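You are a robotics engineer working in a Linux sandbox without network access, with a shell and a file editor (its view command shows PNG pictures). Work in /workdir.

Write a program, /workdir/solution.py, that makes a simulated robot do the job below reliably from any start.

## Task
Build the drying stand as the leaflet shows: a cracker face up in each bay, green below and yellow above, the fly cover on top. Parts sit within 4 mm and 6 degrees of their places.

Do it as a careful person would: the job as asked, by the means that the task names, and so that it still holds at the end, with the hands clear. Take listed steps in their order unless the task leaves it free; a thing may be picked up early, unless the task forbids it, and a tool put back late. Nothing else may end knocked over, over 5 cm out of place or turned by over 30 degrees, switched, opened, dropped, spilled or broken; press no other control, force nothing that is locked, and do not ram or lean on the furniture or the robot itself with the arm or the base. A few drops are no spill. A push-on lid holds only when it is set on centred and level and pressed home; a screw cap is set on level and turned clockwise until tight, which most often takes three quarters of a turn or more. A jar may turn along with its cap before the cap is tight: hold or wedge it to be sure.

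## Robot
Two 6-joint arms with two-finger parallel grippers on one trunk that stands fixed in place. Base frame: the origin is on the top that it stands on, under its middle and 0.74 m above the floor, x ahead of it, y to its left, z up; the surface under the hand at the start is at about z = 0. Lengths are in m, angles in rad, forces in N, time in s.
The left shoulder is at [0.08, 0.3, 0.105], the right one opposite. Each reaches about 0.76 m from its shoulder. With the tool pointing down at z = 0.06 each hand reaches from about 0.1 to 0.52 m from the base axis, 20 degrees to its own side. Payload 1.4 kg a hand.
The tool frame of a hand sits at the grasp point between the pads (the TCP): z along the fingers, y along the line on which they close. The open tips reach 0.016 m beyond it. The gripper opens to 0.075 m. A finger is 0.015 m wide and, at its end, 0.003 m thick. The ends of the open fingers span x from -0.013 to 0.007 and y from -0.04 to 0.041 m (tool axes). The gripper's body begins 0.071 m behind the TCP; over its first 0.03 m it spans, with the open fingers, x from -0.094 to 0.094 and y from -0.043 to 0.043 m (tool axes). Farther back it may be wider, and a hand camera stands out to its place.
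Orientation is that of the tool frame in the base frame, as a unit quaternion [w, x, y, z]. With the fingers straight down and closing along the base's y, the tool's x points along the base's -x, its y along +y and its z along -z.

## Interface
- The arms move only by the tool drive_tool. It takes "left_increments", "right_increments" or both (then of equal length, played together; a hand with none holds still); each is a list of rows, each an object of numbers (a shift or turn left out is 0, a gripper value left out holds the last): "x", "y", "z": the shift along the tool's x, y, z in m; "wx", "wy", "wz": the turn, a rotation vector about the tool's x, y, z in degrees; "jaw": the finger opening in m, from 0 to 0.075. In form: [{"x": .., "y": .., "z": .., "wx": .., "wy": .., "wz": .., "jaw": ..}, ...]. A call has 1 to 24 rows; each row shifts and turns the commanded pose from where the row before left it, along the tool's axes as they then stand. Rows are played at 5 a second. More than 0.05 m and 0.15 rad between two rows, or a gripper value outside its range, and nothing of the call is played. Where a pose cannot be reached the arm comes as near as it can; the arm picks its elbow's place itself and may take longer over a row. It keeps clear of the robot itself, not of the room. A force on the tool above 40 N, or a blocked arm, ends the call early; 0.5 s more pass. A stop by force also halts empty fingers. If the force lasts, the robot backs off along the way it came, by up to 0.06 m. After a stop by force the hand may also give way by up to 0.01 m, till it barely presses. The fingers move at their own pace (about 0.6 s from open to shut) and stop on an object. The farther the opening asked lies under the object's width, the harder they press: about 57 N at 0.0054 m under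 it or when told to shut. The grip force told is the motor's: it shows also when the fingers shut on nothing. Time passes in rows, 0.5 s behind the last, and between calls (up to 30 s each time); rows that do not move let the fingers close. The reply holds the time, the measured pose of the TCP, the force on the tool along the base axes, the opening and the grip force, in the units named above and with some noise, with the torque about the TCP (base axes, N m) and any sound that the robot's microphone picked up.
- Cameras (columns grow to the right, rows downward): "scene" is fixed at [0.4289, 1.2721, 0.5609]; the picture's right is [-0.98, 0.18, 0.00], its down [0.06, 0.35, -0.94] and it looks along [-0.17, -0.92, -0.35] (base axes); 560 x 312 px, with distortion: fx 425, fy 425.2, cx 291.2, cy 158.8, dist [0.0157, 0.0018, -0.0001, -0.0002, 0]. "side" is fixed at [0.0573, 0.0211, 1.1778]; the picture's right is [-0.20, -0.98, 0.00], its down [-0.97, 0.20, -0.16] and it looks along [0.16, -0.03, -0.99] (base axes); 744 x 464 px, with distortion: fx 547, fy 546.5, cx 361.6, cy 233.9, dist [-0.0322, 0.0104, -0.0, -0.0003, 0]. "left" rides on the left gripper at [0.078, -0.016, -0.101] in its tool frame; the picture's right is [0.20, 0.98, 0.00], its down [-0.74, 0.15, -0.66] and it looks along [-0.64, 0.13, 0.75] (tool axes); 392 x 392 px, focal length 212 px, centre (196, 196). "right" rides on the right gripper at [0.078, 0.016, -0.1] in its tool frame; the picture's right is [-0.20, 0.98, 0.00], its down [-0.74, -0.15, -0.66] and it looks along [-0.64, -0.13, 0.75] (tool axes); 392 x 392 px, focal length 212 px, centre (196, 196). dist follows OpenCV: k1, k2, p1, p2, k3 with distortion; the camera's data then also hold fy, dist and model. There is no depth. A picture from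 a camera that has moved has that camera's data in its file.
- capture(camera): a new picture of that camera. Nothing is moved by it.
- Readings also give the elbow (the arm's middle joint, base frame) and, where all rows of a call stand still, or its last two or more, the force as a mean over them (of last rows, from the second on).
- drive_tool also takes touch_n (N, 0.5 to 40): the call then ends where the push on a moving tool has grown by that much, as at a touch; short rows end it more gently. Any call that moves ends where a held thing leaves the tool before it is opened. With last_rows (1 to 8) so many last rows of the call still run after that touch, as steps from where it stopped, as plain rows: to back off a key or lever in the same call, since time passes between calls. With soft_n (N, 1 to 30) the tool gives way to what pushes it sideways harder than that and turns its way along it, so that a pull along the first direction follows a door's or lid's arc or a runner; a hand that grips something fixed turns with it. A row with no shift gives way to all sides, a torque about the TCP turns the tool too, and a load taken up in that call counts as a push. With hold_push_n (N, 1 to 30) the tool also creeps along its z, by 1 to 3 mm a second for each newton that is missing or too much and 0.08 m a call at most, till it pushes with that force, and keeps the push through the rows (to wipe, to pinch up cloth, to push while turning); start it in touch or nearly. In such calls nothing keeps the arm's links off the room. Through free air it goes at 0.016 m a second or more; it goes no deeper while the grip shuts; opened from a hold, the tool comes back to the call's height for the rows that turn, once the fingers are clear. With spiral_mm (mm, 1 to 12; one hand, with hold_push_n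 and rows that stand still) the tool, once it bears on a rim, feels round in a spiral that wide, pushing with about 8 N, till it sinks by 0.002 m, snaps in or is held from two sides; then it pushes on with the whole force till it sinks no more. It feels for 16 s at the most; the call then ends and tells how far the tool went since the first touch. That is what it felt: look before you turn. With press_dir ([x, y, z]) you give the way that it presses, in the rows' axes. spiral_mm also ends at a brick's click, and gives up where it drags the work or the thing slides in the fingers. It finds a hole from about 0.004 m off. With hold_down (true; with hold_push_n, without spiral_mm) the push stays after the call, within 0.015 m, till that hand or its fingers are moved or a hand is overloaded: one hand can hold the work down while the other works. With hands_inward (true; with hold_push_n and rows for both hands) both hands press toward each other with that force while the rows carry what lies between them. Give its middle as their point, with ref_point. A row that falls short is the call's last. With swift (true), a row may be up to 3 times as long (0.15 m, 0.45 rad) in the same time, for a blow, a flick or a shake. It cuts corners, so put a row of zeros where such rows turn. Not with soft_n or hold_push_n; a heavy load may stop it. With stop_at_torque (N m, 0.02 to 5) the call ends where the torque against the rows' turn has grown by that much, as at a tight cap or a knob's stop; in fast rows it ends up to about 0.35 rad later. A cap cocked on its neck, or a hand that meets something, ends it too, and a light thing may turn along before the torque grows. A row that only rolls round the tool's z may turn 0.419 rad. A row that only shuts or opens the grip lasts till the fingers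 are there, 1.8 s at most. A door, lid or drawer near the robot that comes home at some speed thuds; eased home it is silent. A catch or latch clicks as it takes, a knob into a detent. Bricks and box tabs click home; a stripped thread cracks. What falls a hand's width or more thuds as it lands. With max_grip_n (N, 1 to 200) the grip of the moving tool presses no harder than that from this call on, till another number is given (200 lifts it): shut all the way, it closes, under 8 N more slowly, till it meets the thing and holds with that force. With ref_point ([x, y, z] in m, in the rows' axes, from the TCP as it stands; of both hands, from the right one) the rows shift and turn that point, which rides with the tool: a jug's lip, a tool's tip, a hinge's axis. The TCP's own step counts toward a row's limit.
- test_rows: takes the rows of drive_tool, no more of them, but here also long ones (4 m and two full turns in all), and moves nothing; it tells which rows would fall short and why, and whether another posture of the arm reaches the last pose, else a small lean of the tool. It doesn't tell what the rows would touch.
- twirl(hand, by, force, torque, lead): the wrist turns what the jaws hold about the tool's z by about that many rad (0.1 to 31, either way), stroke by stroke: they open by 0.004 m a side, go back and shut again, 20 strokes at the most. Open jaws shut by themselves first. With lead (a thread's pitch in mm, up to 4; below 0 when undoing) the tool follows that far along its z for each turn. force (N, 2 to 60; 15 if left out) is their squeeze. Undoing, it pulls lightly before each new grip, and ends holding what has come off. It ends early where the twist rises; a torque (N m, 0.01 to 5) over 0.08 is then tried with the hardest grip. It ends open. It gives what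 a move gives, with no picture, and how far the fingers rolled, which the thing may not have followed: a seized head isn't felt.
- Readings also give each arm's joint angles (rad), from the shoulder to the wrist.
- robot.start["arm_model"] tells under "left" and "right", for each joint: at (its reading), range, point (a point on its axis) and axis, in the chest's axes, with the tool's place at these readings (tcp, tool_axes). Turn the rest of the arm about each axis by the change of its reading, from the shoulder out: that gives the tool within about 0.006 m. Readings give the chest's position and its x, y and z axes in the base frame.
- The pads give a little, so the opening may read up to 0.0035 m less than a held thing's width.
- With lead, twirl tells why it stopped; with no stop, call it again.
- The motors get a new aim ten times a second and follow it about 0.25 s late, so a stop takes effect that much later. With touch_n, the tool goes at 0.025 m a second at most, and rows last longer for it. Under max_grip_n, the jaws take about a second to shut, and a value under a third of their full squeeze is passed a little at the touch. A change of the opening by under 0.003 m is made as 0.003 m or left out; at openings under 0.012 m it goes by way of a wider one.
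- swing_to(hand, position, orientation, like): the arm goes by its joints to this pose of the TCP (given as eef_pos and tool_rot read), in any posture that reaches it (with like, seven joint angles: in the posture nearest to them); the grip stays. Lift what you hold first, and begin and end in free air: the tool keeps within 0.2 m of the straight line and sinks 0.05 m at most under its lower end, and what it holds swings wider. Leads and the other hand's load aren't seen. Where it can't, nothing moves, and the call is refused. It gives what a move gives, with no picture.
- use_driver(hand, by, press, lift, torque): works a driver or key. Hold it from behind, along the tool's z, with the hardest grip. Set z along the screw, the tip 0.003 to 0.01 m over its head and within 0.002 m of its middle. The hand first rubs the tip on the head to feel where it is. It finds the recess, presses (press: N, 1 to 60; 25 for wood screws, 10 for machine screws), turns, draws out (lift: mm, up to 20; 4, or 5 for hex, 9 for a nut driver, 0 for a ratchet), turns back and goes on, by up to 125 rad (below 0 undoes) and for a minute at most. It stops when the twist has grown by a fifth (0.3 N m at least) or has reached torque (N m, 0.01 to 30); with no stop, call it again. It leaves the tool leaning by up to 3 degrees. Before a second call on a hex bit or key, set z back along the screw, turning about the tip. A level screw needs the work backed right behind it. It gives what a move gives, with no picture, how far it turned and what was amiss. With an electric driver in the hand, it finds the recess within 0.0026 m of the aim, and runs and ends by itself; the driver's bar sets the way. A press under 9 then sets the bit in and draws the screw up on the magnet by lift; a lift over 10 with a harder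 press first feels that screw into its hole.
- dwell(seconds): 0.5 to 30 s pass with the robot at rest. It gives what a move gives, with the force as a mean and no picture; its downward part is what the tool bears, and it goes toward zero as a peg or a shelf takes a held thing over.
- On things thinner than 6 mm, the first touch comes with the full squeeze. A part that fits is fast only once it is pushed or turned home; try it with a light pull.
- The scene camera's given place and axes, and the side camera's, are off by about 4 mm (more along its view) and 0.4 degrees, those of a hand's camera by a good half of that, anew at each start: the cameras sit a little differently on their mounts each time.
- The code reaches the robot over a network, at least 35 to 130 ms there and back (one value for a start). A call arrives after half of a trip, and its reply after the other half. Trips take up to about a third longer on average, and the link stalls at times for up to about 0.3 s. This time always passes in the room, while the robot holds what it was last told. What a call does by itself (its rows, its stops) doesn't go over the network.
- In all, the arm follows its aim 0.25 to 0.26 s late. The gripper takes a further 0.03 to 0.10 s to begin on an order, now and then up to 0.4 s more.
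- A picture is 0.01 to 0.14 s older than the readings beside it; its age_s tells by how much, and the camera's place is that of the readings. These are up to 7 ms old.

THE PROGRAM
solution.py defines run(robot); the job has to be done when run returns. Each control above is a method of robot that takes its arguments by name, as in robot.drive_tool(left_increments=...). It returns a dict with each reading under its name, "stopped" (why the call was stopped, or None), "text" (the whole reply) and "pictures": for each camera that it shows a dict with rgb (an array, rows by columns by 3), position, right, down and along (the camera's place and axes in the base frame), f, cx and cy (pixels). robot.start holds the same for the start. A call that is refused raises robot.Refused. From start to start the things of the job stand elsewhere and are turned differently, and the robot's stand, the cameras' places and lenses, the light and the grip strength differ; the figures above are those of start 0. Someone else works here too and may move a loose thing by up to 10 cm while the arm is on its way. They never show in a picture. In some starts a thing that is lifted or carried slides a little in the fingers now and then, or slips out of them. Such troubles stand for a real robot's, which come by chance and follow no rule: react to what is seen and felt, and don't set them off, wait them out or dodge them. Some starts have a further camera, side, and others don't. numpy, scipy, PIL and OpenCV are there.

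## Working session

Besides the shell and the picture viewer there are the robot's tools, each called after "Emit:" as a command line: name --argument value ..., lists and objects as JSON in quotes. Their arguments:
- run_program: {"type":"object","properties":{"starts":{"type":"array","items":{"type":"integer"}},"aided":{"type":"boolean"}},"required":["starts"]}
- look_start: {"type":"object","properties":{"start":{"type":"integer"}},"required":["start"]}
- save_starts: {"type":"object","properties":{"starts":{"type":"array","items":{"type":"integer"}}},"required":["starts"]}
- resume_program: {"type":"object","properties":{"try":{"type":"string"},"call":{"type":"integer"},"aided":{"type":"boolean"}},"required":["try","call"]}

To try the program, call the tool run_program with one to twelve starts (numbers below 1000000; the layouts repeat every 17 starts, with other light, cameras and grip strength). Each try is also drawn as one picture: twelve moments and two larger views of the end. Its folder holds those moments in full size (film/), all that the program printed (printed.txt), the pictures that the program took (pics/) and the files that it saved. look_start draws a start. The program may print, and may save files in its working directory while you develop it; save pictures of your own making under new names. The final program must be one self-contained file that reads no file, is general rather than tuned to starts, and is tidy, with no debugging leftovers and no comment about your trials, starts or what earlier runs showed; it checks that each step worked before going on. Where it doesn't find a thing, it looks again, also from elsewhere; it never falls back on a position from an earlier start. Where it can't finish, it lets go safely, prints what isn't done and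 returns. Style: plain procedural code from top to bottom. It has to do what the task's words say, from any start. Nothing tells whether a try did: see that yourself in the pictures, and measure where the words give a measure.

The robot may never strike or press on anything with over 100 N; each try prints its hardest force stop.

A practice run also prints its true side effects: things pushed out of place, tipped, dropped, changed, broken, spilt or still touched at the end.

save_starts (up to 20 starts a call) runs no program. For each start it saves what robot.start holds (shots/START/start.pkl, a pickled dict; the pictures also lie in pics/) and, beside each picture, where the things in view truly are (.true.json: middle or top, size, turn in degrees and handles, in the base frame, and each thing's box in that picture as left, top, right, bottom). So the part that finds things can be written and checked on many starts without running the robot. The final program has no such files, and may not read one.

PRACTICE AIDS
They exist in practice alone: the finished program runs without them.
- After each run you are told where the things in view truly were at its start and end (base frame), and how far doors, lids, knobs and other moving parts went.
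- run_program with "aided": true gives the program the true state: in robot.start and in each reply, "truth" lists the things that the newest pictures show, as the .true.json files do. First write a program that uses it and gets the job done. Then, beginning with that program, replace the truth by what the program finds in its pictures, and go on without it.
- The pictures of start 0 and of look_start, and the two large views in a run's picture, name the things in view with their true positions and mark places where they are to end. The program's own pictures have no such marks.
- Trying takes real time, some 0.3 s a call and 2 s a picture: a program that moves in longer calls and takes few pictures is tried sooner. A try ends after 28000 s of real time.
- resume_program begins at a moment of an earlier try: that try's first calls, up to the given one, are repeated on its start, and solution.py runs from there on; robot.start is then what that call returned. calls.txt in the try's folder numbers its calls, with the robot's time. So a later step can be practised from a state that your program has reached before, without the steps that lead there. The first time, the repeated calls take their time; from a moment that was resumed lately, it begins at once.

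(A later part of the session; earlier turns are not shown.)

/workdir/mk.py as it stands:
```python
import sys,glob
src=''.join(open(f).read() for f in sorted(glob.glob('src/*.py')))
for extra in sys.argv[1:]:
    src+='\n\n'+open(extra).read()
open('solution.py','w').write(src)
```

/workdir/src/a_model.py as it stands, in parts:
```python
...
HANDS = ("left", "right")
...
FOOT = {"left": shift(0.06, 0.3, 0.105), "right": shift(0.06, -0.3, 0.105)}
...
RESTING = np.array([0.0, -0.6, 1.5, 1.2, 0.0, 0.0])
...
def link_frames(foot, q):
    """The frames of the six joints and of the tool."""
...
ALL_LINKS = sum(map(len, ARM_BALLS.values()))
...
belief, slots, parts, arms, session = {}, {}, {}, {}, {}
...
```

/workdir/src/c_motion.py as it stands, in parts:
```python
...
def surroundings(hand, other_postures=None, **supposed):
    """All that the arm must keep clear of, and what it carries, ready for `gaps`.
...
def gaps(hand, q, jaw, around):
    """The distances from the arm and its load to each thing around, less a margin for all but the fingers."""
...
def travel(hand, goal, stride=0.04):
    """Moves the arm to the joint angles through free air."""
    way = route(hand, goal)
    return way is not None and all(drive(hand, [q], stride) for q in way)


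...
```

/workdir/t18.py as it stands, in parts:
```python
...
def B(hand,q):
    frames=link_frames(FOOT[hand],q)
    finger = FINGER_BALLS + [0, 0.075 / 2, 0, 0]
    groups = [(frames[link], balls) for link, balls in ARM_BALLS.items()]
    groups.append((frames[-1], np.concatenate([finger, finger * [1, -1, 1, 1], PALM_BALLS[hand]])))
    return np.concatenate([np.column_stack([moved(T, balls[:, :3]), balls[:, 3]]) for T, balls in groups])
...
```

View /workdir/v/m.png

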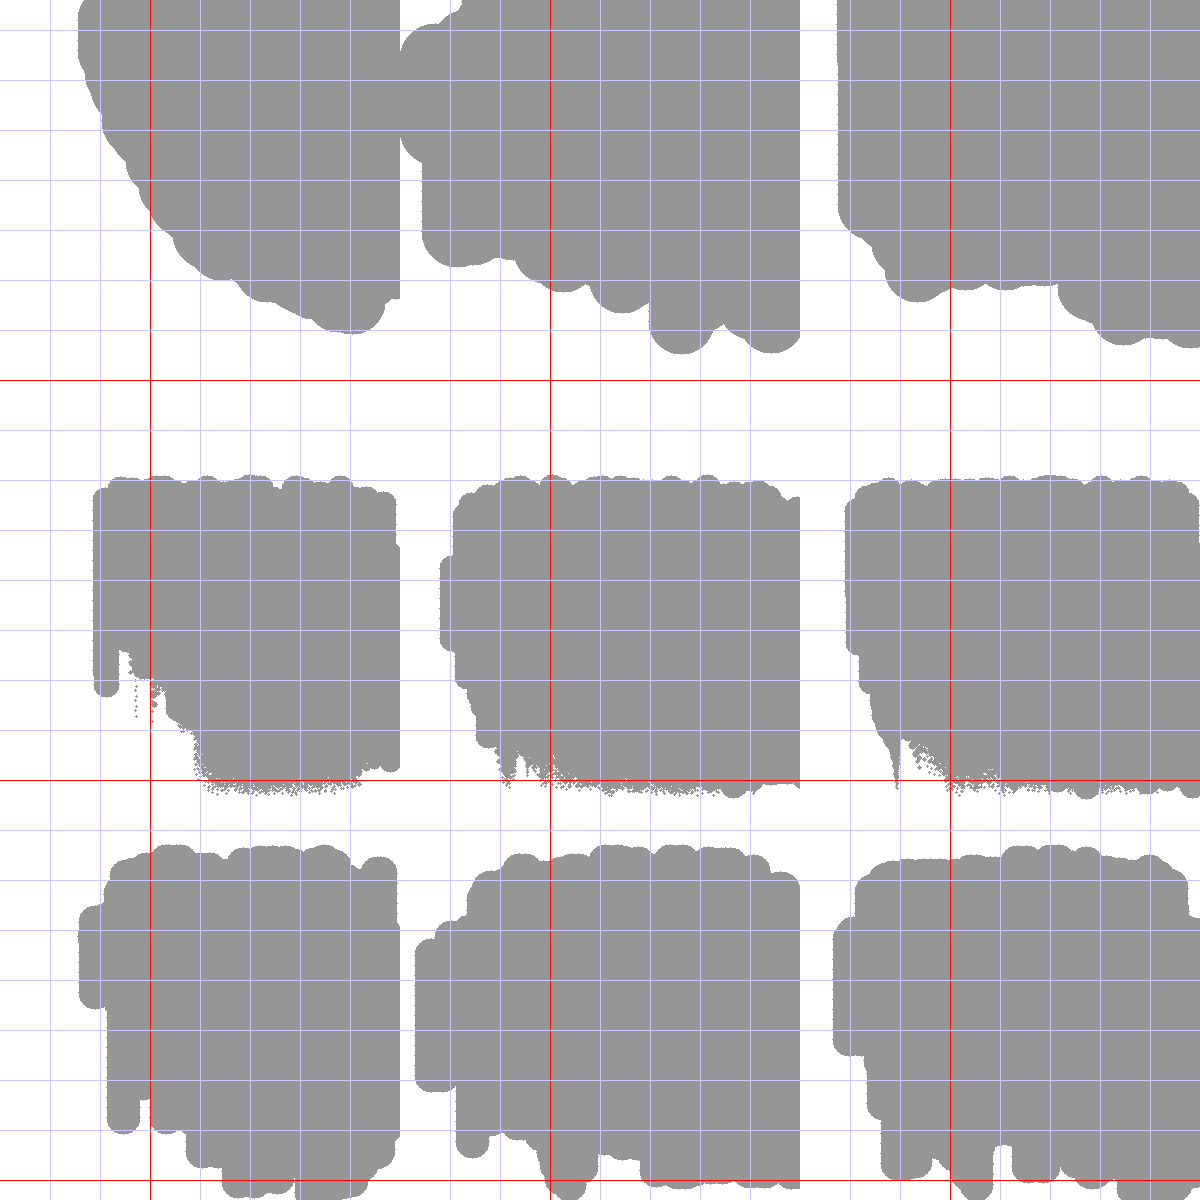

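```bash
cd /workdir && cat > t19.py <<'E'
exec(open('t18.py').read().split("if __name__")[0])
for n in ('unexplored','wall 0','wall 1','table'): del parts[n]
for h in HANDS:
    arms[h]=dict(arms[h],q=RESTING.copy(),jaw=0.004)
A={h:surroundings(h) for h in HANDS}
res=[]
for hand,qs,k,why in rows:
    if k is not None and k>6:
        q=qs[k]; g=gaps(hand,q,0.075,A[hand])
        if g.min()>-0.004:
            T=link_frames(FOOT[hand],q)[-1]; s=1 if hand=='left' else -1
            b=B(hand,q)[ALL_LINKS:]
            own=(np.hypot(b[:,0]-0.06,b[:,1]-0.3*s)-b[:,3]); oth=(np.hypot(b[:,0]-0.06,b[:,1]+0.3*s)-b[:,3])
            print(hand[0],why[19:30],T[:3,3].round(3),'x',T[:3,0].round(2),'z',T[:3,2].round(2),(g[:-1]*1e3).round(),'own %.0f %d z%.0f oth %.0f %d z%.0f'%(own.min()*1e3,own.argmin(),b[own.argmin(),2]*1e3,oth.min()*1e3,oth.argmin(),b[oth.argmin(),2]*1e3))
E
python3 t19.py
```

```text
l the robot's [0.015 0.144 0.026] x [-0.45  0.79 -0.41] z [ 0.2  -0.36 -0.91] [ 22.  31. 280.  27. 305.  75.] own 99 111 z104 oth 368 95 z116
l the robot's [0.07  0.034 0.057] x [ 0.11  0.66 -0.74] z [-0.12 -0.73 -0.67] [ -3.   3. 215.  38. 245. 132.] own 117 117 z67 oth 309 47 z160
l the robot's [ 0.086 -0.034  0.024] x [-0.32  0.93 -0.2 ] z [ 0.07 -0.19 -0.98] [ -3.  18. 105. 116. 107. 339.] own 226 118 z110 oth 173 95 z101
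l the robot's [ 0.12  -0.174  0.061] x [-0.25  0.58 -0.77] z [ 0.3  -0.71 -0.63] [ 10.  15.  25. 115.  30. 397.] own 339 118 z65 oth 91 95 z164
l the robot's [0.095 0.096 0.033] x [ 0.84 -0.39  0.37] z [ 0.34 -0.16 -0.93] [ 18.   3. 255.  32. 284. 119.] own 108 95 z60 oth 349 37 z73
l the robot's [0.068 0.019 0.085] x [-0.69  0.7  -0.21] z [ 0.14 -0.15 -0.98] [ -3.  -3. 182. 119. 163. 318.] own 209 118 z170 oth 224 95 z162
l the robot's [ 0.061 -0.005  0.059] x [-0.81 -0.55  0.21] z [-0.17 -0.12 -0.98] [ -2.   1. 160. 119. 166. 344.] own 203 47 z103 oth 228 117 z177
l the robot's [0.052 0.089 0.021] x [ 0.76 -0.42  0.5 ] z [ 0.43 -0.24 -0.87] [ -2.  18. 248.  21. 288. 173.] own 125 94 z42 oth 348 0 z11
l the robot's [0.022 0.071 0.014] x [ 0.32  0.79 -0.52] z [-0.2  -0.49 -0.85] [  7.   0. 223.  24. 240.  75.] own 90 117 z61 oth 305 47 z110
l the robot's [-0.015 -0.178  0.047] x [ 0.44  0.3  -0.84] z [-0.7  -0.47 -0.53] [ 38.  16.  18. 110.  21. 345.] own 369 117 z35 oth 80 47 z149
l the robot's [0.01  0.116 0.066] x [-0.71 -0.37  0.6 ] z [-0.53 -0.28 -0.8 ] [ 28.  45. 276.  38. 310.  45.] own 80 47 z66 oth 375 85 z99
l the robot's [-0.011 -0.167  0.045] x [ 0.41  0.3  -0.86] z [-0.69 -0.52 -0.51] [ 25.  19.  14. 112.  31. 348.] own 353 117 z29 oth 91 47 z147
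l the robot's [0.143 0.1   0.096] x [-0.25  0.71 -0.66] z [ 0.22 -0.62 -0.75] [ 88.  89. 282.  85. 296.   7.] own 71 118 z121 oth 353 95 z196
l the robot's [0.017 0.099 0.009] x [ 0.04  0.82 -0.57] z [-0.02 -0.56 -0.83] [ 13.  24. 266.  13. 286.  42.] own 71 118 z50 oth 352 47 z107
l the robot's [ 0.1   -0.212  0.061] x [ 0.2   0.57 -0.79] z [-0.27 -0.75 -0.61] [ 81.  52.  25. 112.  25. 394.] own 369 117 z61 oth 85 50 z57
l the robot's [ 0.082 -0.082  0.024] x [ 0.27  0.61 -0.75] z [-0.3  -0.68 -0.67] [  1.  27.  90. 118. 120. 399.] own 241 117 z34 oth 188 47 z127
l the robot's [ 0.07  -0.161  0.059] x [ 0.4   0.35 -0.85] z [-0.64 -0.55 -0.53] [ 58.  72.  24. 113.  37. 331.] own 353 117 z46 oth 101 2 z56
l the robot's [0.037 0.045 0.06 ] x [ 0.71  0.3  -0.63] z [-0.58 -0.25 -0.78] [ -3.   2. 205.  98. 217. 290.] own 183 90 z112 oth 277 47 z160
l the robot's [ 0.096 -0.006  0.007] x [ 0.71  0.49 -0.5 ] z [-0.42 -0.28 -0.86] [ -4.  10. 138. 118. 153. 367.] own 233 117 z56 oth 219 47 z101
l the robot's [ 0.081 -0.02   0.056] x [ 0.44  0.44 -0.78] z [-0.56 -0.55 -0.62] [  1.  17. 145. 107. 172. 338.] own 215 117 z58 oth 236 47 z159
l the robot's [ 0.052 -0.196  0.063] x [ 0.18  0.63 -0.76] z [-0.21 -0.73 -0.65] [ 25.  14.  26. 113.  16. 393.] own 347 117 z70 oth 79 47 z165
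l the robot's [0.097 0.051 0.012] x [-0.64  0.65 -0.41] z [ 0.29 -0.29 -0.91] [  0.  24. 186.  69. 204. 241.] own 163 118 z74 oth 270 95 z103
l the robot's [ 0.004 -0.186  0.062] x [ 0.65  0.3  -0.7 ] z [-0.63 -0.3  -0.72] [ 62.  13.  23. 104.  -2. 323.] own 395 117 z80 oth 64 45 z142
l the robot's [ 0.021 -0.142  0.031] x [ 0.6   0.2  -0.78] z [-0.74 -0.24 -0.63] [ 29.  40.  16. 107.  36. 298.] own 368 90 z74 oth 99 47 z133
l the robot's [0.026 0.137 0.   ] x [-0.47  0.82 -0.31] z [ 0.16 -0.27 -0.95] [  1.  12. 256.  24. 287. 103.] own 103 118 z74 oth 351 95 z85
l the robot's [0.065 0.026 0.089] x [ 0.21  0.64 -0.74] z [-0.23 -0.7  -0.67] [ -2.  -1. 209.  71. 235. 144.] own 127 117 z99 oth 292 47 z191
l the robot's [0.152 0.063 0.053] x [-0.29  0.59 -0.76] z [ 0.33 -0.68 -0.65] [ 61.  84. 235.  28. 261. 119.] own 109 118 z61 oth 325 95 z155
l the robot's [0.004 0.086 0.045] x [ 0.54  0.48 -0.69] z [-0.52 -0.46 -0.72] [  5.  12. 247.  29. 264.  84.] own 95 117 z65 oth 327 47 z147
l the robot's [0.013 0.085 0.046] x [ 0.46  0.37 -0.81] z [-0.63 -0.5  -0.59] [  6.  30. 244.   9. 270. 128.] own 105 117 z43 oth 333 47 z149
l the robot's [0.116 0.127 0.098] x [-0.35 -0.86  0.37] z [-0.14 -0.35 -0.93] [105. 102. 313.  82. 319.   4.] own 64 47 z124 oth 374 117 z224
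l the robot's [0.064 0.005 0.05 ] x [ 0.63  0.29 -0.72] z [-0.65 -0.3  -0.69] [  5.  21. 165. 119. 179. 306.] own 220 90 z98 oth 241 47 z153
l the robot's [0.091 0.137 0.026] x [-0.73  0.34 -0.59] z [ 0.54 -0.25 -0.81] [ 53.  32. 283.  20. 301.  62.] own 94 42 z80 oth 367 95 z125
l the robot's [-0.001  0.093  0.029] x [ 0.54  0.58 -0.61] z [-0.42 -0.45 -0.79] [ -2.   6. 246.  26. 264.  57.] own 82 117 z62 oth 328 47 z128
l the robot's [ 0.064 -0.053  0.056] x [-0.72 -0.37  0.59] z [-0.52 -0.27 -0.81] [ -2.  23. 109. 116. 144. 312.] own 258 47 z58 oth 205 48 z48
l the robot's [ 0.13  -0.207  0.067] x [ 0.15  0.83 -0.54] z [-0.1  -0.53 -0.84] [ 88.  50.  29. 105.   4. 350.] own 370 117 z110 oth 56 95 z163
l the robot's [0.138 0.109 0.075] x [ 0.7  -0.24  0.67] z [ 0.63 -0.21 -0.74] [ 37.  19. 273.  38. 296.  89.] own 98 95 z67 oth 362 37 z106
r the robot's [0.065 0.146 0.06 ] x [ 0.46 -0.27 -0.85] z [-0.73  0.42 -0.53] [ 52.  70. 111.  29.  42. 297.] own 358 118 z47 oth 108 95 z162
r the robot's [0.071 0.037 0.054] x [-0.7   0.29  0.66] z [-0.61  0.25 -0.75] [  1.  28. 115. 123. 159. 284.] own 253 95 z46 oth 220 0 z46
r the robot's [-0.011  0.2    0.062] x [ 0.35 -0.39 -0.85] z [-0.57  0.63 -0.53] [ 37.   6. 112.  25.   4. 380.] own 371 118 z48 oth 65 95 z164
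r the robot's [ 0.06  -0.135  0.022] x [-0.65 -0.54 -0.53] z [ 0.41  0.34 -0.85] [ 37.  33.  24. 277. 295.  65.] own 95 108 z96 oth 360 47 z118
r the robot's [ 0.064 -0.081  0.051] x [0.57 0.68 0.45] z [ 0.29  0.35 -0.89] [  8.  29.  41. 246. 284.  81.] own 99 47 z70 oth 346 48 z41
r the robot's [0.062 0.016 0.063] x [ 0.63 -0.29 -0.72] z [-0.66  0.3  -0.69] [ -3.   8. 119. 147. 161. 303.] own 240 42 z110 oth 221 95 z165
r the robot's [0.157 0.194 0.029] x [-0.64 -0.31 -0.71] z [ 0.64  0.31 -0.7 ] [ 77.  12. 102.  27.   2. 346.] own 424 108 z94 oth 74 42 z77
r the robot's [0.086 0.01  0.063] x [ 0.31 -0.83 -0.46] z [-0.16  0.44 -0.89] [ -3.   4. 113. 170. 162. 271.] own 178 118 z118 oth 226 95 z156
r the robot's [ 0.023 -0.119  0.011] x [ 0.62 -0.63 -0.46] z [-0.32  0.33 -0.89] [  7.  25.  31. 253. 276.  23.] own 68 118 z67 oth 341 95 z104
r the robot's [0.081 0.188 0.064] x [-0.03 -0.76 -0.65] z [ 0.03  0.64 -0.76] [ 13.  12. 112.  27.  19. 379.] own 344 117 z92 oth 79 47 z164
r the robot's [ 0.076 -0.071  0.036] x [ 0.04 -0.79 -0.61] z [-0.03  0.61 -0.79] [ 10.  17.  33. 255. 268.  53.] own 84 118 z70 oth 335 95 z135
r the robot's [0.026 0.151 0.057] x [ 0.69 -0.29 -0.66] z [-0.61  0.26 -0.75] [ 38.  25. 108.  22.  27. 320.] own 368 118 z81 oth 87 95 z157
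r the robot's [ 0.045 -0.015  0.093] x [ 0.46 -0.48 -0.75] z [-0.51  0.54 -0.66] [ -2.   1.  92. 189. 206. 240.] own 166 118 z102 oth 262 95 z196
r the robot's [ 0.048 -0.138  0.018] x [ 0.49 -0.58 -0.65] z [-0.42  0.5  -0.76] [ 62.  80.  13. 291. 309.   6.] own 55 118 z46 oth 375 95 z119
r the robot's [ 0.1   -0.024  0.011] x [-0.18 -0.75 -0.63] z [ 0.15  0.61 -0.78] [ -2.  25.  34. 195. 211. 201.] own 137 117 z41 oth 276 47 z110
r the robot's [0.093 0.173 0.072] x [-0.32 -0.83 -0.45] z [ 0.16  0.42 -0.89] [ 24.  12. 108.  36.   3. 339.] own 349 117 z129 oth 54 47 z165
r the robot's [ 0.06  -0.076  0.011] x [ 0.41 -0.75 -0.53] z [-0.25  0.46 -0.85] [ 10.  23.  22. 223. 241.  90.] own 95 118 z58 oth 307 95 z107
r the robot's [0.067 0.013 0.06 ] x [-0.88  0.36  0.3 ] z [-0.28  0.11 -0.95] [  5.   4. 118. 149. 171. 327.] own 229 95 z95 oth 232 118 z184
r the robot's [ 0.167 -0.171  0.023] x [-0.75 -0.14 -0.64] z [ 0.63  0.12 -0.77] [106. 107.  15. 320. 331.  56.] own 90 108 z91 oth 419 44 z94
r the robot's [ 0.098 -0.043  0.022] x [-0.45 -0.64 -0.62] z [ 0.36  0.51 -0.78] [ -1.  13.  44. 202. 215. 213.] own 146 117 z54 oth 280 47 z122
r the robot's [0.118 0.048 0.012] x [-0.12 -0.68 -0.72] z [ 0.12  0.71 -0.69] [  8.  35.  95. 131. 153. 373.] own 206 117 z27 oth 219 47 z114
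r the robot's [ 0.005 -0.082  0.034] x [ 0.39 -0.65 -0.65] z [-0.33  0.56 -0.76] [ 10.  19.  24. 247. 261.  51.] own 79 118 z61 oth 325 95 z134
r the robot's [ 0.027 -0.153  0.027] x [-0.26 -0.83 -0.5 ] z [ 0.15  0.47 -0.87] [ 44.  53.  25. 304. 329.  15.] own 66 117 z78 oth 392 47 z122
r the robot's [ 0.12  -0.042  0.021] x [-0.38 -0.34 -0.86] z [ 0.64  0.57 -0.51] [  7.   9.  51. 202. 234. 263.] own 166 117 z6 oth 299 47 z124
r the robot's [ 0.138 -0.154  0.055] x [-0.56 -0.34 -0.75] z [ 0.65  0.39 -0.66] [ 95.  88.  26. 315. 334.  31.] own 76 117 z63 oth 399 47 z158
r the robot's [0.065 0.056 0.054] x [-0.82  0.16  0.55] z [-0.54  0.11 -0.83] [  6.  33. 111. 105. 128. 283.] own 287 92 z85 oth 194 37 z88
r the robot's [0.153 0.169 0.022] x [-0.6  -0.42 -0.68] z [ 0.56  0.39 -0.74] [ 39.  18. 108.  20.  26. 378.] own 385 117 z44 oth 98 45 z102
r the robot's [0.082 0.178 0.063] x [ 0.61 -0.55 -0.57] z [-0.43  0.38 -0.82] [ 82.  44. 106.  26.   1. 347.] own 372 118 z102 oth 58 95 z160
r the robot's [0.049 0.07  0.062] x [-0.84  0.37  0.4 ] z [-0.36  0.16 -0.92] [ -3.  21. 116.  94. 117. 326.] own 277 95 z87 oth 180 118 z189
r the robot's [ 0.153 -0.177  0.101] x [-0.4  -0.86 -0.32] z [ 0.13  0.29 -0.95] [136. 135.  79. 335. 336.   5.] own 26 118 z175 oth 396 47 z186
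r the robot's [0.1   0.183 0.055] x [ 0.2  -0.68 -0.7 ] z [-0.2   0.67 -0.71] [ 61.  46. 113.  28.  42. 387.] own 339 118 z72 oth 105 47 z156
r the robot's [0.074 0.047 0.052] x [-0.71  0.35  0.61] z [-0.55  0.27 -0.79] [  4.  31. 116. 113. 150. 304.] own 256 95 z51 oth 211 0 z44
r the robot's [0.048 0.004 0.109] x [-0.67  0.44  0.6 ] z [-0.5   0.33 -0.8 ] [  1.   6. 119. 175. 190. 309.] own 197 95 z110 oth 255 0 z101
r the robot's [ 0.04  -0.021  0.053] x [ 0.46 -0.43 -0.77] z [-0.56  0.53 -0.63] [ -4.  11.  60. 184. 206. 254.] own 165 118 z57 oth 269 95 z156
r the robot's [ 0.024 -0.091  0.054] x [0.79 0.56 0.25] z [ 0.2   0.15 -0.97] [ -1.  14.  62. 254. 286. 157.] own 128 47 z94 oth 351 117 z175
r the robot's [ 0.099 -0.1    0.046] x [-0.41  0.8   0.43] z [-0.2   0.39 -0.9 ] [ 76.  78.  35. 273. 285.  45.] own 83 95 z66 oth 351 118 z174
r the robot's [ 0.045 -0.086  0.068] x [-0.5   0.58  0.65] z [-0.42  0.49 -0.76] [ 39.  57.  33. 252. 286.  61.] own 90 96 z80 oth 349 0 z60
r the robot's [0.133 0.197 0.058] x [-0.39 -0.52 -0.76] z [ 0.46  0.6  -0.65] [ 38.   9. 111.  22.  -1. 392.] own 381 117 z65 oth 63 47 z160
r the robot's [ 0.01  -0.082  0.028] x [ 0.42 -0.7  -0.58] z [-0.3   0.5  -0.82] [  4.  11.  30. 240. 253.  50.] own 81 118 z67 oth 317 95 z126
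r the robot's [ 0.142 -0.067  0.002] x [0.99 0.09 0.13] z [ 0.13  0.01 -0.99] [ -1.  24.  65. 211. 206. 255.] own 161 47 z53 oth 310 92 z59
```

```bash
cd /workdir && cat > t20.py <<'E'
exec(open('t18.py').read().split("if __name__")[0])
for n in ('unexplored','wall 0','wall 1','table'): del parts[n]
for h in HANDS:
    arms[h]=dict(arms[h],q=RESTING.copy(),jaw=0.004)
A={h:surroundings(h) for h in HANDS}
free=[];blk=[]
for hand,qs,k,why in rows:
    if k is None: free+=[B(hand,q)[ALL_LINKS:] for q in qs[-6::2]+qs[-1:]]
    elif k>6:
        free.append(B(hand,qs[k-1])[ALL_LINKS:])
        g=gaps(hand,qs[k],0.075,A[hand])
        if min(g[0],g[1])>0.012 and g[4]>0.008 and g[5]>0.02: blk.append(B(hand,qs[k])[ALL_LINKS:])
free,blk=np.array(free),np.array(blk); print(len(free),len(blk))
def gap(b,p,sel):
    x0,x1,hy,top=p; b=b[:,sel]
    dx=np.maximum(np.maximum(x0-b[...,0],b[...,0]-x1),0); dy=np.maximum(abs(abs(b[...,1])-0.3)-hy,0); dz=np.maximum(b[...,2]-top,0)
    return (np.sqrt(dx**2+dy**2+dz**2)-b[...,3]).min(1)
for sel in (slice(0,None),):
  res=[]
  for p in product((0.0,0.01,0.02,0.03,0.06),(0.06,0.09,0.1,0.11,0.12),(0.08,0.09,0.102,0.11,0.12,0.13),(0.012,0.02,0.03,0.04,0.05,0.06,0.07)):
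    f,b=gap(free,p,sel),gap(blk,p,sel); m=np.sort(b)[-2]
    res.append(((f<m).sum(),p,m,b.max(),np.median(b),f.min()))
  for r in sorted(res)[:12]: print(r[0],r[1],np.round(np.array(r[2:])*1e3))
E
python3 t20.py
```

```text
1314 21
26 (0.03, 0.09, 0.11, 0.05) [  4.   6.  -0. -10.]
36 (0.02, 0.09, 0.11, 0.05) [  4.   6.  -1. -10.]
41 (0.06, 0.06, 0.08, 0.04) [38. 42. 33. 18.]
44 (0.06, 0.06, 0.09, 0.05) [28. 32. 24.  7.]
46 (0.01, 0.09, 0.11, 0.05) [  4.   6.  -1. -13.]
46 (0.03, 0.1, 0.11, 0.05) [  4.   6.  -1. -11.]
47 (0.06, 0.06, 0.08, 0.05) [35. 38. 30.  8.]
48 (0.0, 0.09, 0.11, 0.05) [  4.   6.  -1. -17.]
49 (0.06, 0.06, 0.09, 0.04) [33. 38. 29. 16.]
50 (0.03, 0.09, 0.11, 0.06) [  1.   3.  -4. -14.]
51 (0.06, 0.06, 0.08, 0.03) [44. 46. 38. 27.]
52 (0.02, 0.1, 0.11, 0.05) [  4.   6.  -1. -11.]
```

```bash
cd /workdir && for s in 22 23 24 26 29 31 33 37; do echo == $s; grep -B2 "<< misplacement \(green\|yellow\)" runs/009_start$s/log.txt | grep -v "<< leave" | grep -v '^--' | sed 's/cpu.*//; s/r([^)]*)//; s/tilt.*//' | awk '{$1="";$2="";printf "%s%s", $0, (NR%2?" ":"\n")}' | cut -c1-170; done
```

```text
== 22
  exam 141l 142r green 0 28/0.92 65/0.98 d(-0.1,0.3,-0.0) truth[0.339, -0.232, 0.066] err(-0.6,-0.4,-0.2)   << misplacement green 0 -> (1.8,0.2)
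  exam 158l 159r green 1 56/0.93 70/0.92 d(-0.5,-0.1,-0.1) truth[0.34, -0.156, 0.066] err(0.0,0.5,-0.3)   << misplacement green 1 -> (0.3,0.1)
  exam 175r 176l green 2 48/0.97 44/0.62 d(0.5,-0.3,0.0) truth[0.342, -0.078, 0.066] err(-0.5,-0.1,0.1)   << misplacement green 2 -> (0.4,0.1)
  exam 213l 214r yellow 1 26/0.71 71/0.93 d(-0.0,-0.1,0.1) truth[0.339, -0.234, 0.122] err(0.0,-0.7,-0.4)   << misplacement yellow 1 -> (0.4,0.3)
  exam 230l 231r yellow 0 26/0.89 71/0.95 d(0.2,0.2,-0.0) truth[0.342, -0.155, 0.122] err(-1.4,-0.3,-0.3)   << misplacement yellow 0 -> (1.4,0.3)
  exam 247l 248r yellow 2 40/0.91 72/0.92 d(-0.2,-0.1,-0.1) truth[0.342, -0.078, 0.122] err(-1.1,0.0,-0.0)   << misplacement yellow 2 -> (1.1,0.3)
== 23
  exam 124l 125r green 0 26/0.85 64/0.98 d(-0.4,0.4,0.1) truth[0.334, -0.216, 0.066] err(-0.4,-1.1,-0.4)   << misplacement green 0 -> (1.0,0.1)
  exam 141r 142l green 1 31/0.82 72/0.91 d(-1.2,1.4,-0.0) truth[0.333, -0.137, 0.066] err(0.5,-0.1,-0.5)   << misplacement green 1 -> (2.0,0.1)
  exam 158r 159l green 2 31/0.73 70/0.95 d(-0.3,-1.0,0.2) truth[0.334, -0.063, 0.066] err(0.4,1.2,-0.3)   << misplacement green 2 -> (1.1,0.0)
  exam 202l 203r yellow 0 52/0.90 69/0.88 d(-0.2,0.5,-0.2) truth[0.334, -0.217, 0.122] err(-0.4,0.8,-1.1)   << misplacement yellow 0 -> (1.0,0.4)
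  exam 219l 220r yellow 2 37/0.79 72/0.91 d(-0.2,-0.2,0.0) truth[0.334, -0.139, 0.122] err(-0.2,-0.5,-0.6)   << misplacement yellow 2 -> (0.5,0.3)
  exam 236r 237l yellow 1 24/0.89 72/0.85 d(-1.9,1.6,-0.2) truth[0.332, -0.06, 0.122] err(0.2,0.4,-0.2)   << misplacement yellow 1 -> (2.3,0.4)
== 24
  exam 139r 140l green 0 35/0.93 68/0.81 d(-0.4,0.9,0.1) truth[0.323, -0.031, 0.066] err(0.1,1.3,-0.2)   << misplacement green 0 -> (0.9,0.4)
  exam 156l 157r green 1 28/0.75 67/0.90 d(-1.0,-0.6,0.2) truth[0.325, 0.047, 0.066] err(-0.5,0.3,-0.1)   << misplacement green 1 -> (0.8,0.1)
  exam 173r 174l green 2 33/0.89 70/0.94 d(0.1,0.0,0.2) truth[0.328, 0.124, 0.066] err(0.0,2.1,0.2)   << misplacement green 2 -> (0.3,0.2)
  exam 211r 212l yellow 2 41/0.93 72/0.89 d(-0.3,-0.3,-0.0) truth[0.324, -0.03, 0.122] err(-0.9,1.0,-0.0)   << misplacement yellow 2 -> (0.5,0.1)
  exam 228l 229r yellow 0 43/0.73 72/0.83 d(-0.7,0.2,-0.1) truth[0.325, 0.049, 0.122] err(-1.0,0.6,-0.3)   << misplacement yellow 0 -> (1.3,0.0)
  exam 245r 246l yellow 1 41/0.86 71/0.75 d(0.5,-0.7,0.0) truth[0.332, 0.124, 0.122] err(-1.7,0.7,-0.1)   << misplacement yellow 1 -> (3.3,0.1)
  exam 270l 271r yellow 1 40/0.73 72/0.86 d(-1.0,-0.0,0.0) truth[0.328, 0.126, 0.122] err(-1.3,0.9,0.0)   << misplacement yellow 1 -> (0.9,0.1)
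== 26
  exam 141r 142l green 0 39/0.93 70/0.89 d(-0.3,0.6,-0.0) truth[0.332, -0.133, 0.066] err(-0.1,0.1,-0.4)   << misplacement green 0 -> (0.5,0.1)
  exam 158r 159l green 1 32/0.67 71/0.84 d(-0.0,-0.3,0.2) truth[0.34, -0.056, 0.066] err(-1.2,0.4,-0.0)   << misplacement green 1 -> (1.2,0.1)
  exam 175r 176l green 2 35/0.82 71/0.92 d(-0.4,-0.0,0.1) truth[0.346, 0.021, 0.066] err(-0.9,1.4,-0.2)   << misplacement green 2 -> (1.1,0.0)
  exam 213r 214l yellow 2 49/0.83 71/0.89 d(-0.1,-0.0,-0.1) truth[0.332, -0.133, 0.122] err(-0.5,0.2,-0.3)   << misplacement yellow 2 -> (0.2,0.0)
  exam 230l 231r yellow 0 45/0.87 71/0.85 d(-0.2,0.1,-0.0) truth[0.338, -0.055, 0.122] err(0.2,-0.3,-0.3)   << misplacement yellow 0 -> (0.4,0.1)
  exam 247r 248l yellow 1 45/0.73 73/0.78 d(0.7,0.3,-0.0) truth[0.347, 0.024, 0.122] err(0.0,-0.4,-0.1)   << misplacement yellow 1 -> (2.7,0.2)
== 29
  exam 140r 141l green 0 33/0.92 74/0.92 d(-0.2,0.6,0.2) truth[0.349, -0.125, 0.066] err(-0.6,1.2,-0.2)   << misplacement green 0 -> (0.6,0.3)
  exam 157r 158l green 2 42/0.92 72/0.82 d(0.9,-0.4,0.1) truth[0.345, -0.05, 0.066] err(-0.9,1.0,-0.2)   << misplacement green 2 -> (2.2,0.2)
  exam 176r 177l green 1 18/0.80 72/0.97 d(0.9,0.3,0.1) truth[0.338, 0.03, 0.066] err(-0.8,0.6,-0.0)   << misplacement green 1 -> (0.2,0.2)
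  exam 214l 215r yellow 1 39/0.78 69/0.84 d(0.0,-0.3,-0.1) truth[0.349, -0.126, 0.122] err(-1.5,0.4,-0.3)   << misplacement yellow 1 -> (0.9,0.4)
  exam 231l 232r yellow 0 47/0.84 71/0.81 d(-0.2,0.2,-0.1) truth[0.344, -0.048, 0.122] err(-0.5,0.3,-0.1)   << misplacement yellow 0 -> (1.2,0.3)
  exam 248r 249l yellow 2 34/0.82 73/0.84 d(-0.2,-0.2,0.0) truth[0.34, 0.03, 0.122] err(-2.1,0.2,0.1)   << misplacement yellow 2 -> (0.9,0.3)
== 31
  exam 124l 125r green 0 27/0.84 68/1.00 d(-0.0,-0.3,0.1) truth[0.356, -0.102, 0.066] err(-0.0,0.4,-0.4)   << misplacement green 0 -> (0.4,0.0)
  exam 141r 142l green 1 45/0.97 68/0.87 d(1.6,-0.8,0.1) truth[0.359, -0.026, 0.066] err(-0.9,0.6,-0.3)   << misplacement green 1 -> (2.9,0.0)
  exam 158r 159l green 2 30/0.62 68/0.96 d(0.5,0.4,0.2) truth[0.356, 0.053, 0.066] err(0.1,2.0,-0.2)   << misplacement green 2 -> (0.4,0.0)
  exam 196l 197r yellow 0 37/0.87 69/0.92 d(1.0,0.2,0.0) truth[0.358, -0.101, 0.122] err(-1.5,-0.6,-0.5)   << misplacement yellow 0 -> (1.0,0.2)
  exam 213r 214l yellow 2 47/0.84 70/0.83 d(-0.8,0.5,-0.0) truth[0.356, -0.024, 0.122] err(-1.4,0.0,-0.1)   << misplacement yellow 2 -> (1.2,0.2)
  exam 230r 231l yellow 1 43/0.76 70/0.71 d(0.0,-0.2,0.1) truth[0.357, 0.055, 0.122] err(-0.9,-0.3,0.2)   << misplacement yellow 1 -> (0.8,0.2)
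== 33
  exam 139r 140l green 0 37/0.99 70/0.75 d(0.5,0.9,0.0) truth[0.349, -0.024, 0.066] err(0.1,0.4,-0.5)   << misplacement green 0 -> (0.2,0.2)
  exam 156r 157l green 1 43/0.93 71/0.95 d(0.1,-0.2,-0.1) truth[0.351, 0.054, 0.066] err(0.3,0.3,-0.4)   << misplacement green 1 -> (0.9,0.1)
  exam 173r 174l green 2 28/0.73 72/0.86 d(-0.1,-2.1,0.3) truth[0.355, 0.127, 0.066] err(-0.5,1.2,0.0)   << misplacement green 2 -> (3.9,0.1)
  exam 190r 191l green 2 47/0.72 70/0.91 d(-0.2,-0.0,0.3) truth[0.354, 0.131, 0.066] err(-0.2,0.8,0.1)   << misplacement green 2 -> (1.4,0.0)
  exam 233l 234r yellow 0 44/0.84 70/0.81 d(-0.2,0.3,0.1) truth[0.349, -0.022, 0.122] err(-0.4,-0.8,-0.2)   << misplacement yellow 0 -> (1.7,0.2)
  exam 250r 251l yellow 2 22/0.52 71/0.83 d(0.5,-0.5,0.1) truth[0.353, 0.055, 0.122] err(-0.8,-0.2,0.0)   << misplacement yellow 2 -> (1.0,0.1)
  exam 267r 268l yellow 1 40/0.78 71/0.88 d(0.6,-0.1,0.0) truth[0.357, 0.132, 0.122] err(-1.2,-0.1,0.0)   << misplacement yellow 1 -> (1.4,0.1)
== 37
  exam 154r 155l green 2 47/0.93 68/0.92 d(-0.5,1.0,-0.1) truth[0.326, -0.227, 0.066] err(0.5,0.6,-0.5)   << misplacement green 2 -> (0.7,0.2)
  exam 171l 172r green 0 45/0.91 71/0.90 d(-0.8,-0.2,-0.0) truth[0.333, -0.149, 0.066] err(0.8,0.3,-0.4)   << misplacement green 0 -> (0.7,0.3)
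  exam 188r 189l green 1 49/0.90 70/0.92 d(-0.1,0.2,0.1) truth[0.338, -0.072, 0.066] err(-0.3,0.8,-0.3)   << misplacement green 1 -> (1.1,0.3)
  exam 226l 227r yellow 0 38/0.83 72/0.87 d(-0.4,-0.2,0.1) truth[0.327, -0.227, 0.122] err(0.9,-0.3,-0.4)   << misplacement yellow 0 -> (0.8,0.1)
  exam 243l 244r yellow 2 45/0.94 73/0.85 d(-0.3,0.5,-0.1) truth[0.333, -0.149, 0.122] err(-0.4,0.8,-0.5)   << misplacement yellow 2 -> (0.5,0.2)
  exam 260r 261l yellow 1 32/0.66 73/0.89 d(-0.6,0.4,0.0) truth[0.338, -0.071, 0.122] err(-0.7,0.3,-0.1)   << misplacement yellow 1 -> (0.6,0.2)
```

```bash
cd /workdir && f(){ n=$(grep -n "$2" runs/009_start$1/log.txt | head -1 | cut -d: -f1); sed -n "$((n-$3)),$((n))p" runs/009_start$1/log.txt | sed 's/cpu.*//; s/ r([^)]*)//; s/tilt.*//; s/^[0-9]* t[0-9]* //' | cut -c1-150; echo; }; f 31 "misplacement green 1" 22; f 33 "misplacement green 2" 20;  f 24 "misplacement yellow 1" 20
```

```text
  glide l by (0.2,1.1,-4.4) err (-0.9,-0.4,-0.2) (0.06,-0.04,-0.23) F (0,-0,0) jaw 52.6 
  glide l by (0.9,0.4,0.2) err (-1.0,-0.5,-0.5) (0.11,0.06,-0.31) F (-2,1,-1) jaw 52.6 
  glide l by (1.0,0.5,0.5) err (-1.1,-0.6,-0.5) (0.08,0.11,-0.08) F (-2,2,-0) jaw 52.6 
  glide l by (1.1,0.6,0.5) err (0.1,0.5,-0.3) (0.14,0.10,0.18) F (-1,1,-1) jaw 52.6 
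exam 133r 134l green 1 31/0.87 63/0.96 d(-0.4,0.0,-0.1) truth[0.358, -0.025, 0.088] err(-2.7,1.9,1.1) 
  glide l by (0.4,-0.5,-7.5) err (1.6,-1.4,2.6) (-0.31,-0.20,0.10) F (0,-1,0) jaw 52.6 
  glide l by (-1.6,1.4,-2.6) err (-0.5,1.1,-4.6) (0.28,0.31,0.08) F (0,-1,0) jaw 52.6 
  glide l by (0.5,-1.1,4.6) err (0.8,-0.3,0.6) (0.03,0.05,0.19) F (0,-0,-0) jaw 52.6 
  glide l by (-0.8,0.3,-0.6) err (0.8,-0.2,0.6) (0.04,0.02,0.10) F (1,-0,0) jaw 52.6 
  glide l by (-0.8,0.2,-0.6) err (0.2,0.2,-1.4) (-0.22,-0.15,-0.20) F (1,-1,-1) jaw 52.6 
exam 135r 136l green 1 31/0.86 63/0.83 d(-0.2,0.6,-0.6) truth[0.358, -0.025, 0.078] err(-2.3,2.0,1.6) 
  glide l by (0.1,-0.6,-7.8) err (0.5,0.2,4.8) (-0.27,-0.29,-0.11) F (0,-0,-0) jaw 52.6 
  glide l by (-0.5,-0.2,-4.8) err (0.2,-0.1,0.9) (-0.20,-0.04,0.11) F (3,-3,2) jaw 52.6 
exam 137r 138l green 1 30/0.94 63/0.97 d(-0.3,0.1,-0.5) truth[0.358, -0.026, 0.071] err(-2.4,2.4,1.2) 
  glide l by (0.1,-0.0,-6.2) err (1.0,-0.9,1.6) (-0.48,-0.21,0.14) F (0,-0,2) jaw 52.6 
  glide l by (-1.0,0.9,-1.6) err (1.2,-0.7,1.6) (-0.36,-0.26,0.15) F (-0,2,0) jaw 52.6 
exam 139r 140l green 1 29/0.91 61/0.95 d(-0.5,-0.1,-0.2) truth[0.359, -0.026, 0.066] err(-2.5,1.4,1.5) 
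<< set_jaw l 62 -> 61.6/0N 62.1/0N 
  glide l by (0.0,0.0,20.0) err (-0.4,-0.6,-3.6) (0.30,0.38,-0.12) F (-0,1,0) jaw 61.6 
  glide l by (0.0,0.0,28.0) err (-0.8,-0.2,0.1) (0.00,-0.00,-0.07) F (-4,3,-3) jaw 61.6 
exam 141r 142l green 1 45/0.97 68/0.87 d(1.6,-0.8,0.1) truth[0.359, -0.026, 0.066] err(-0.9,0.6,-0.3) 
<< leave green 1 left lean-22 spin15 jaw62 room45 q(-0.8,0.5,1.4,0.9,-0.0,-0.0) -> True 
<< misplacement green 1 -> (2.9,0.0) 

<< travel -> True 
exam 163r 164l green 2 24/0.43 52/0.93 d(-0.8,-0.0,0.5) truth[0.357, 0.127, 0.109] err(0.5,4.0,4.1) 
  glide l by (-2.3,1.0,-23.5) err (-0.5,1.0,-3.0) (0.31,0.15,0.18) F (1,-1,1) jaw 53.3 
  glide l by (0.5,-1.0,3.0) err (-0.6,0.6,-0.7) (0.15,0.15,0.05) F (-2,0,-1) jaw 53.3 
  glide l by (0.6,-0.6,0.7) err (1.1,-0.2,0.1) (0.23,0.08,0.15) F (-0,1,-1) jaw 53.3 
  glide l by (-1.1,0.2,-0.1) err (0.2,-0.3,-1.3) (0.07,0.24,0.13) F (-3,1,-2) jaw 53.3 
exam 165r 166l green 2 25/0.77 49/0.82 d(-0.2,0.4,-0.3) truth[0.355, 0.127, 0.083] err(-0.2,5.1,5.1) 
  glide l by (0.2,-0.1,-6.4) err (0.3,-0.3,1.5) (-0.09,-0.11,-0.22) F (1,0,0) jaw 53.3 
exam 167r 168l green 2 20/0.74 53/0.86 d(-0.4,0.7,-0.0) truth[0.355, 0.127, 0.078] err(-0.1,5.3,5.2) 
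  glide l by (0.1,-0.3,-11.2) err (0.9,-0.5,2.7) (-0.18,-0.47,-0.20) F (0,-0,0) jaw 53.3 
  glide l by (-0.9,0.5,-2.7) err (-0.1,-0.4,0.6) (-0.17,-0.15,-0.27) F (0,0,1) jaw 53.3 
exam 169r 170l green 2 21/0.87 55/0.86 d(-0.3,-0.1,-0.9) truth[0.354, 0.127, 0.068] err(0.5,4.4,3.6) 
  glide l by (0.5,0.4,-5.4) err (0.5,-1.3,3.8) (-0.63,-0.20,0.18) F (-2,1,2) jaw 53.3 
  glide l by (-0.5,1.3,-3.8) err (0.9,-0.9,3.4) (-0.32,-0.39,0.10) F (0,-0,5) jaw 53.3 
exam 171r 172l green 2 12/0.61 59/0.97 d(-1.0,-0.6,-0.7) truth[0.355, 0.127, 0.066] err(-0.3,3.4,2.9) 
<< set_jaw l 62 -> 62.2/0N 26.3/0N 
  glide l by (0.0,0.0,20.0) err (-0.4,1.2,-9.9) (0.42,0.72,0.12) F (2,-1,1) jaw 62.2 
  glide l by (0.0,0.0,28.0) err (0.9,-0.3,0.0) (0.17,-0.01,0.12) F (0,1,-0) jaw 62.2 
exam 173r 174l green 2 28/0.73 72/0.86 d(-0.1,-2.1,0.3) truth[0.355, 0.127, 0.066] err(-0.5,1.2,0.0) 
<< leave green 2 left lean-7 spin0 jaw62 room45 q(-0.6,0.3,1.7,1.1,0.1,1.0) -> True 
<< misplacement green 2 -> (3.9,0.1) 

exam 235r 236l yellow 1 24/0.77 61/0.85 d(0.2,-0.5,0.3) truth[0.332, 0.127, 0.171] err(-1.1,1.0,0.1) 
  glide l by (-3.0,-1.2,-25.2) err (-1.2,0.5,-1.7) (0.16,0.24,0.11) F (2,-0,0) jaw 53.6 
  glide l by (1.2,-0.5,1.7) err (-0.8,0.0,-0.3) (0.10,0.14,0.22) F (0,1,-0) jaw 53.6 
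  glide l by (0.8,-0.0,0.3) err (-0.6,0.3,-0.3) (0.14,-0.01,0.34) F (0,-0,-1) jaw 53.6 
exam 237r 238l yellow 1 22/0.90 61/0.84 d(-0.2,-0.4,0.1) truth[0.328, 0.125, 0.145] err(-1.2,1.6,0.6) 
  glide l by (0.9,0.1,-7.7) err (0.4,-1.1,0.7) (-0.18,-0.17,-0.11) F (1,-0,-0) jaw 53.6 
  glide l by (-0.4,1.1,-0.7) err (0.4,-1.2,0.6) (-0.18,-0.17,-0.06) F (0,0,-0) jaw 53.6 
  glide l by (-0.4,1.2,-0.6) err (-0.2,-0.6,-0.7) (0.01,0.01,-0.01) F (-0,-0,0) jaw 53.6 
exam 239r 240l yellow 1 22/0.90 61/0.85 d(0.0,-0.1,0.2) truth[0.329, 0.124, 0.137] err(-1.6,1.9,0.3) 
  glide l by (0.3,0.7,-9.3) err (-1.5,0.4,0.1) (0.22,0.33,-0.04) F (-1,1,-1) jaw 53.6 
  glide l by (1.5,-0.4,-0.1) err (-1.2,0.6,0.2) (0.22,0.34,-0.11) F (-0,0,0) jaw 53.6 
exam 241r 242l yellow 1 22/0.83 61/0.80 d(-0.0,-0.0,0.2) truth[0.328, 0.126, 0.128] err(-1.7,1.3,0.5) 
  glide l by (1.3,-0.6,-6.2) err (1.6,-1.4,0.8) (-0.45,-0.45,-0.04) F (1,-0,2) jaw 53.6 
  glide l by (-1.6,1.4,-0.8) err (1.5,-1.1,0.8) (-0.41,-0.35,-0.05) F (0,-0,0) jaw 53.6 
exam 243r 244l yellow 1 22/0.89 61/0.83 d(0.6,-0.0,-0.1) truth[0.332, 0.124, 0.122] err(-2.3,1.4,1.1) 
<< set_jaw l 62 -> 61.5/0N 61.9/0N 
  glide l by (0.0,0.0,20.0) err (-0.8,0.2,-1.0) (0.01,-0.00,-0.09) F (-0,1,-1) jaw 61.5 
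  glide l by (0.0,0.0,28.0) err (-0.1,-0.9,1.3) (-0.10,0.05,-0.11) F (-1,1,-1) jaw 61.5 
exam 245r 246l yellow 1 41/0.86 71/0.75 d(0.5,-0.7,0.0) truth[0.332, 0.124, 0.122] err(-1.7,0.7,-0.1) 
<< leave yellow 1 left lean-15 spin3 jaw62 room45 q(-0.6,0.1,1.7,1.1,0.1,0.3) -> True 
<< misplacement yellow 1 -> (3.3,0.1) 
```

```bash
cd /workdir && for s in 22 23 24 26 29 31 33 37; do echo == $s; grep "JUMP" runs/009_start$s/log.txt | grep "exam" | sed 's/cpu.*//; s/^[0-9]* t[0-9]* //; s/truth\[[^]]*, \([0-9.]*\)\]/z\1/; s/ JUMP//; s/ low.*//' | cut -c6-150; done
```

```text
== 22
165r 166l green 2 43/1.00 44/0.76 d(4.4,2.0,1.5) r(0.0,0.7,-0.1) z0.124 err(-0.8,0.7,0.1) tilt 0.6/1
252r cover 86/0.93 d(-0.1,-7.0,0.0) r(0.0,0.0,-0.4) z0.026 err(0.6,-7.7,0.0) tilt 0.0/0 yaw0.5
253r cover 78/0.88 d(2.3,2.8,0.7) r(0.3,-0.7,0.0) z0.068 err(0.4,-4.8,0.9) tilt 0.1/1 yaw0.5
254l 255r cover 167/0.85 79/0.50 d(0.9,5.9,-0.4) r(0.4,-1.2,0.1) z0.2 err(-0.8,-0.3,-0.0) tilt 2.3/0 yaw0.1
== 23
109r green 0 72/0.84 d(-2.1,2.7,-0.2) r(0.0,-0.1,-0.0) z0.006 err(0.7,1.7,0.1) tilt 1.4/0
148r 149l green 2 21/0.79 45/0.87 d(0.9,0.7,-3.9) r(-0.2,-0.1,-0.0) z0.11 err(0.8,2.0,-0.2) tilt 0.9/4
226r 227l yellow 1 15/0.59 62/0.88 d(2.4,-1.8,-1.8) r(-0.8,-1.0,-0.1) z0.169 err(1.4,-0.8,-1.0) tilt 2.0/1
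238r cover 92/0.59 d(10.5,-0.0,0.0) r(0.0,0.0,-0.6) z0.026 err(6.0,54.6,0.0) tilt 0.0/0 yaw-0.5
== 24
== 26
131r 132l green 0 40/0.92 50/0.89 d(-0.8,-3.3,-0.8) r(-0.1,0.1,-0.2) z0.112 err(-0.2,-1.2,0.3) tilt 0.3/2
== 29
111r purple 156/0.96 d(-1.3,1.7,-4.4) r(0.4,0.8,0.4) z0.158 err(-1.1,0.7,0.5) tilt 0.6/1 yaw0.4
255r 256l cover 159/0.82 86/0.80 d(-1.0,-3.1,-0.2) r(-0.0,0.3,0.2) z0.201 err(-1.5,0.0,0.4) tilt 0.4/0 yaw-0.2
== 31
147l green 2 59/0.98 d(-0.7,2.6,2.1) r(-0.0,0.1,0.2) z0.06 err(-0.6,3.8,3.0) tilt 13.3/14
148r 149l green 2 22/0.82 52/0.88 d(-0.1,-1.8,-3.1) r(-0.3,0.0,-0.1) z0.108 err(-0.8,0.9,-1.0) tilt 0.6/2
165l 166r red 148/0.97 136/0.90 d(-0.2,-0.2,-4.5) r(0.4,0.3,0.3) z0.161 err(0.1,0.1,-0.5) tilt 0.3/1 yaw-0.0
203r 204l yellow 2 40/0.81 61/0.69 d(1.5,-1.9,-2.4) r(-0.1,-0.1,0.0) z0.165 err(-0.4,-0.2,-0.2) tilt 0.7/1
235r cover 84/0.88 d(-0.5,-7.1,0.0) r(0.0,0.0,-0.4) z0.026 err(-0.6,-6.7,0.0) tilt 0.0/0 yaw0.2
237l 238r cover 211/0.87 84/0.71 d(0.1,6.1,-0.7) r(0.3,-1.8,-0.0) z0.202 err(-1.6,-0.7,0.6) tilt 2.7/1 yaw-0.2
== 33
116r purple 143/0.89 d(1.1,-0.7,1.9) r(-3.1,-1.0,0.1) z0.113 err(0.3,-1.4,0.2) tilt 3.2/3 yaw0.1
117r purple 142/0.93 d(0.4,-0.5,0.2) r(-6.1,-0.4,-0.2) z0.107 err(0.8,-1.9,-0.5) tilt 6.0/5 yaw-0.1
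118r purple 141/0.90 d(0.6,-3.8,-0.1) r(-1.8,0.5,0.0) z0.094 err(0.7,-5.3,0.2) tilt 2.1/2 yaw0.0
162l green 2 58/0.95 d(-1.9,3.2,4.3) r(0.4,0.2,-0.1) z0.069 err(-0.7,4.4,5.2) tilt 0.8/0
274r 275l cover 239/0.69 83/0.78 d(-1.3,-4.8,-0.3) r(-0.0,-0.8,-0.2) z0.197 err(-1.2,-0.9,0.8) tilt 1.2/1 yaw0.2
== 37
126l green 2 45/0.90 d(-3.9,-12.3,2.8) r(-0.0,0.1,-0.0) z0.012 err(-6.4,-9.9,2.9) tilt 11.8/13
128l green 2 43/0.88 d(0.8,3.0,-0.7) r(0.0,-0.0,0.0) z0.012 err(-4.8,-4.1,1.6) tilt 11.8/13
132r 133l green 2 45/0.96 42/0.95 d(0.3,-3.9,-3.1) r(-0.1,0.2,0.0) z0.11 err(0.8,0.4,-0.0) tilt 0.2/4
```

```bash
cd /workdir && python3 mk.py && cat lib.py; n=$(grep -n ">> leave purple" runs/009_start33/log.txt | head -1 | cut -d: -f1); sed -n "$n,$((n+8))p" runs/009_start33/log.txt | cut -c1-200; grep -c "travel.*False" runs/009_start*/log.txt
```

```text
import os
os.environ['OMP_NUM_THREADS']=os.environ['OPENBLAS_NUM_THREADS']='1'
import glob as _g, pickle, time, json, sys
for _f in sorted(_g.glob('/workdir/src/*.py')):
    exec(compile(open(_f).read(),_f,'exec'))
np.set_printoptions(precision=3,suppress=True,linewidth=200)
class Stub:
    def __init__(s,start): s.start=start
236 t319 >> leave purple right lean-7 spin1 jaw26 room45 q(0.6,-0.3,2.5,0.9,0.1,0.9)
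237 t323 << travel r(0.6,-0.4,2.3,1.1,0.1,0.9) -> True cpu0.0
238 t328 << travel l(-1.2,-0.2,2.2,0.3,0.1,1.2) -> True cpu0.0
240 t328 exam 95l 96r purple 231/0.95 206/0.92 d(0.0,-0.2,-0.6) r(0.1,0.4,0.4) truth[0.211, -0.156, 0.054] err(-1.5,0.8,-0.3) tilt 0.2/0 yaw0.2
241 t330   glide r by (-2.4,0.5,-29.6) err (-1.2,-0.8,1.7) (0.03,-0.18,0.02) F (-0,-1,-0) jaw 7.4 
242 t331   glide r by (1.2,0.8,-1.7) err (-0.4,-0.1,-0.6) (0.03,-0.18,0.02) F (0,-0,-1) jaw 7.4 
244 t331 exam 97l 98r purple 259/0.97 206/0.88 d(-0.6,0.4,0.1) r(-0.0,0.2,0.2) truth[0.208, -0.155, 0.024] err(-1.7,0.6,-0.4) tilt 0.0/0 yaw0.2
245 t332   glide r by (0.8,-0.3,-7.5) err (0.6,0.7,0.2) (0.10,0.04,-0.06) F (-0,1,0) jaw 7.4 
246 t333   glide r by (-0.6,-0.7,-0.2) err (1.2,-0.0,0.1) (-0.16,-0.14,-0.29) F (-0,-0,-1) jaw 7.4 
runs/009_start22/log.txt:0
runs/009_start23/log.txt:0
runs/009_start24/log.txt:0
runs/009_start25/log.txt:0
runs/009_start26/log.txt:0
runs/009_start28/log.txt:0
runs/009_start29/log.txt:0
runs/009_start30/log.txt:0
runs/009_start31/log.txt:0
runs/009_start32/log.txt:0
runs/009_start33/log.txt:0
runs/009_start37/log.txt:0
```

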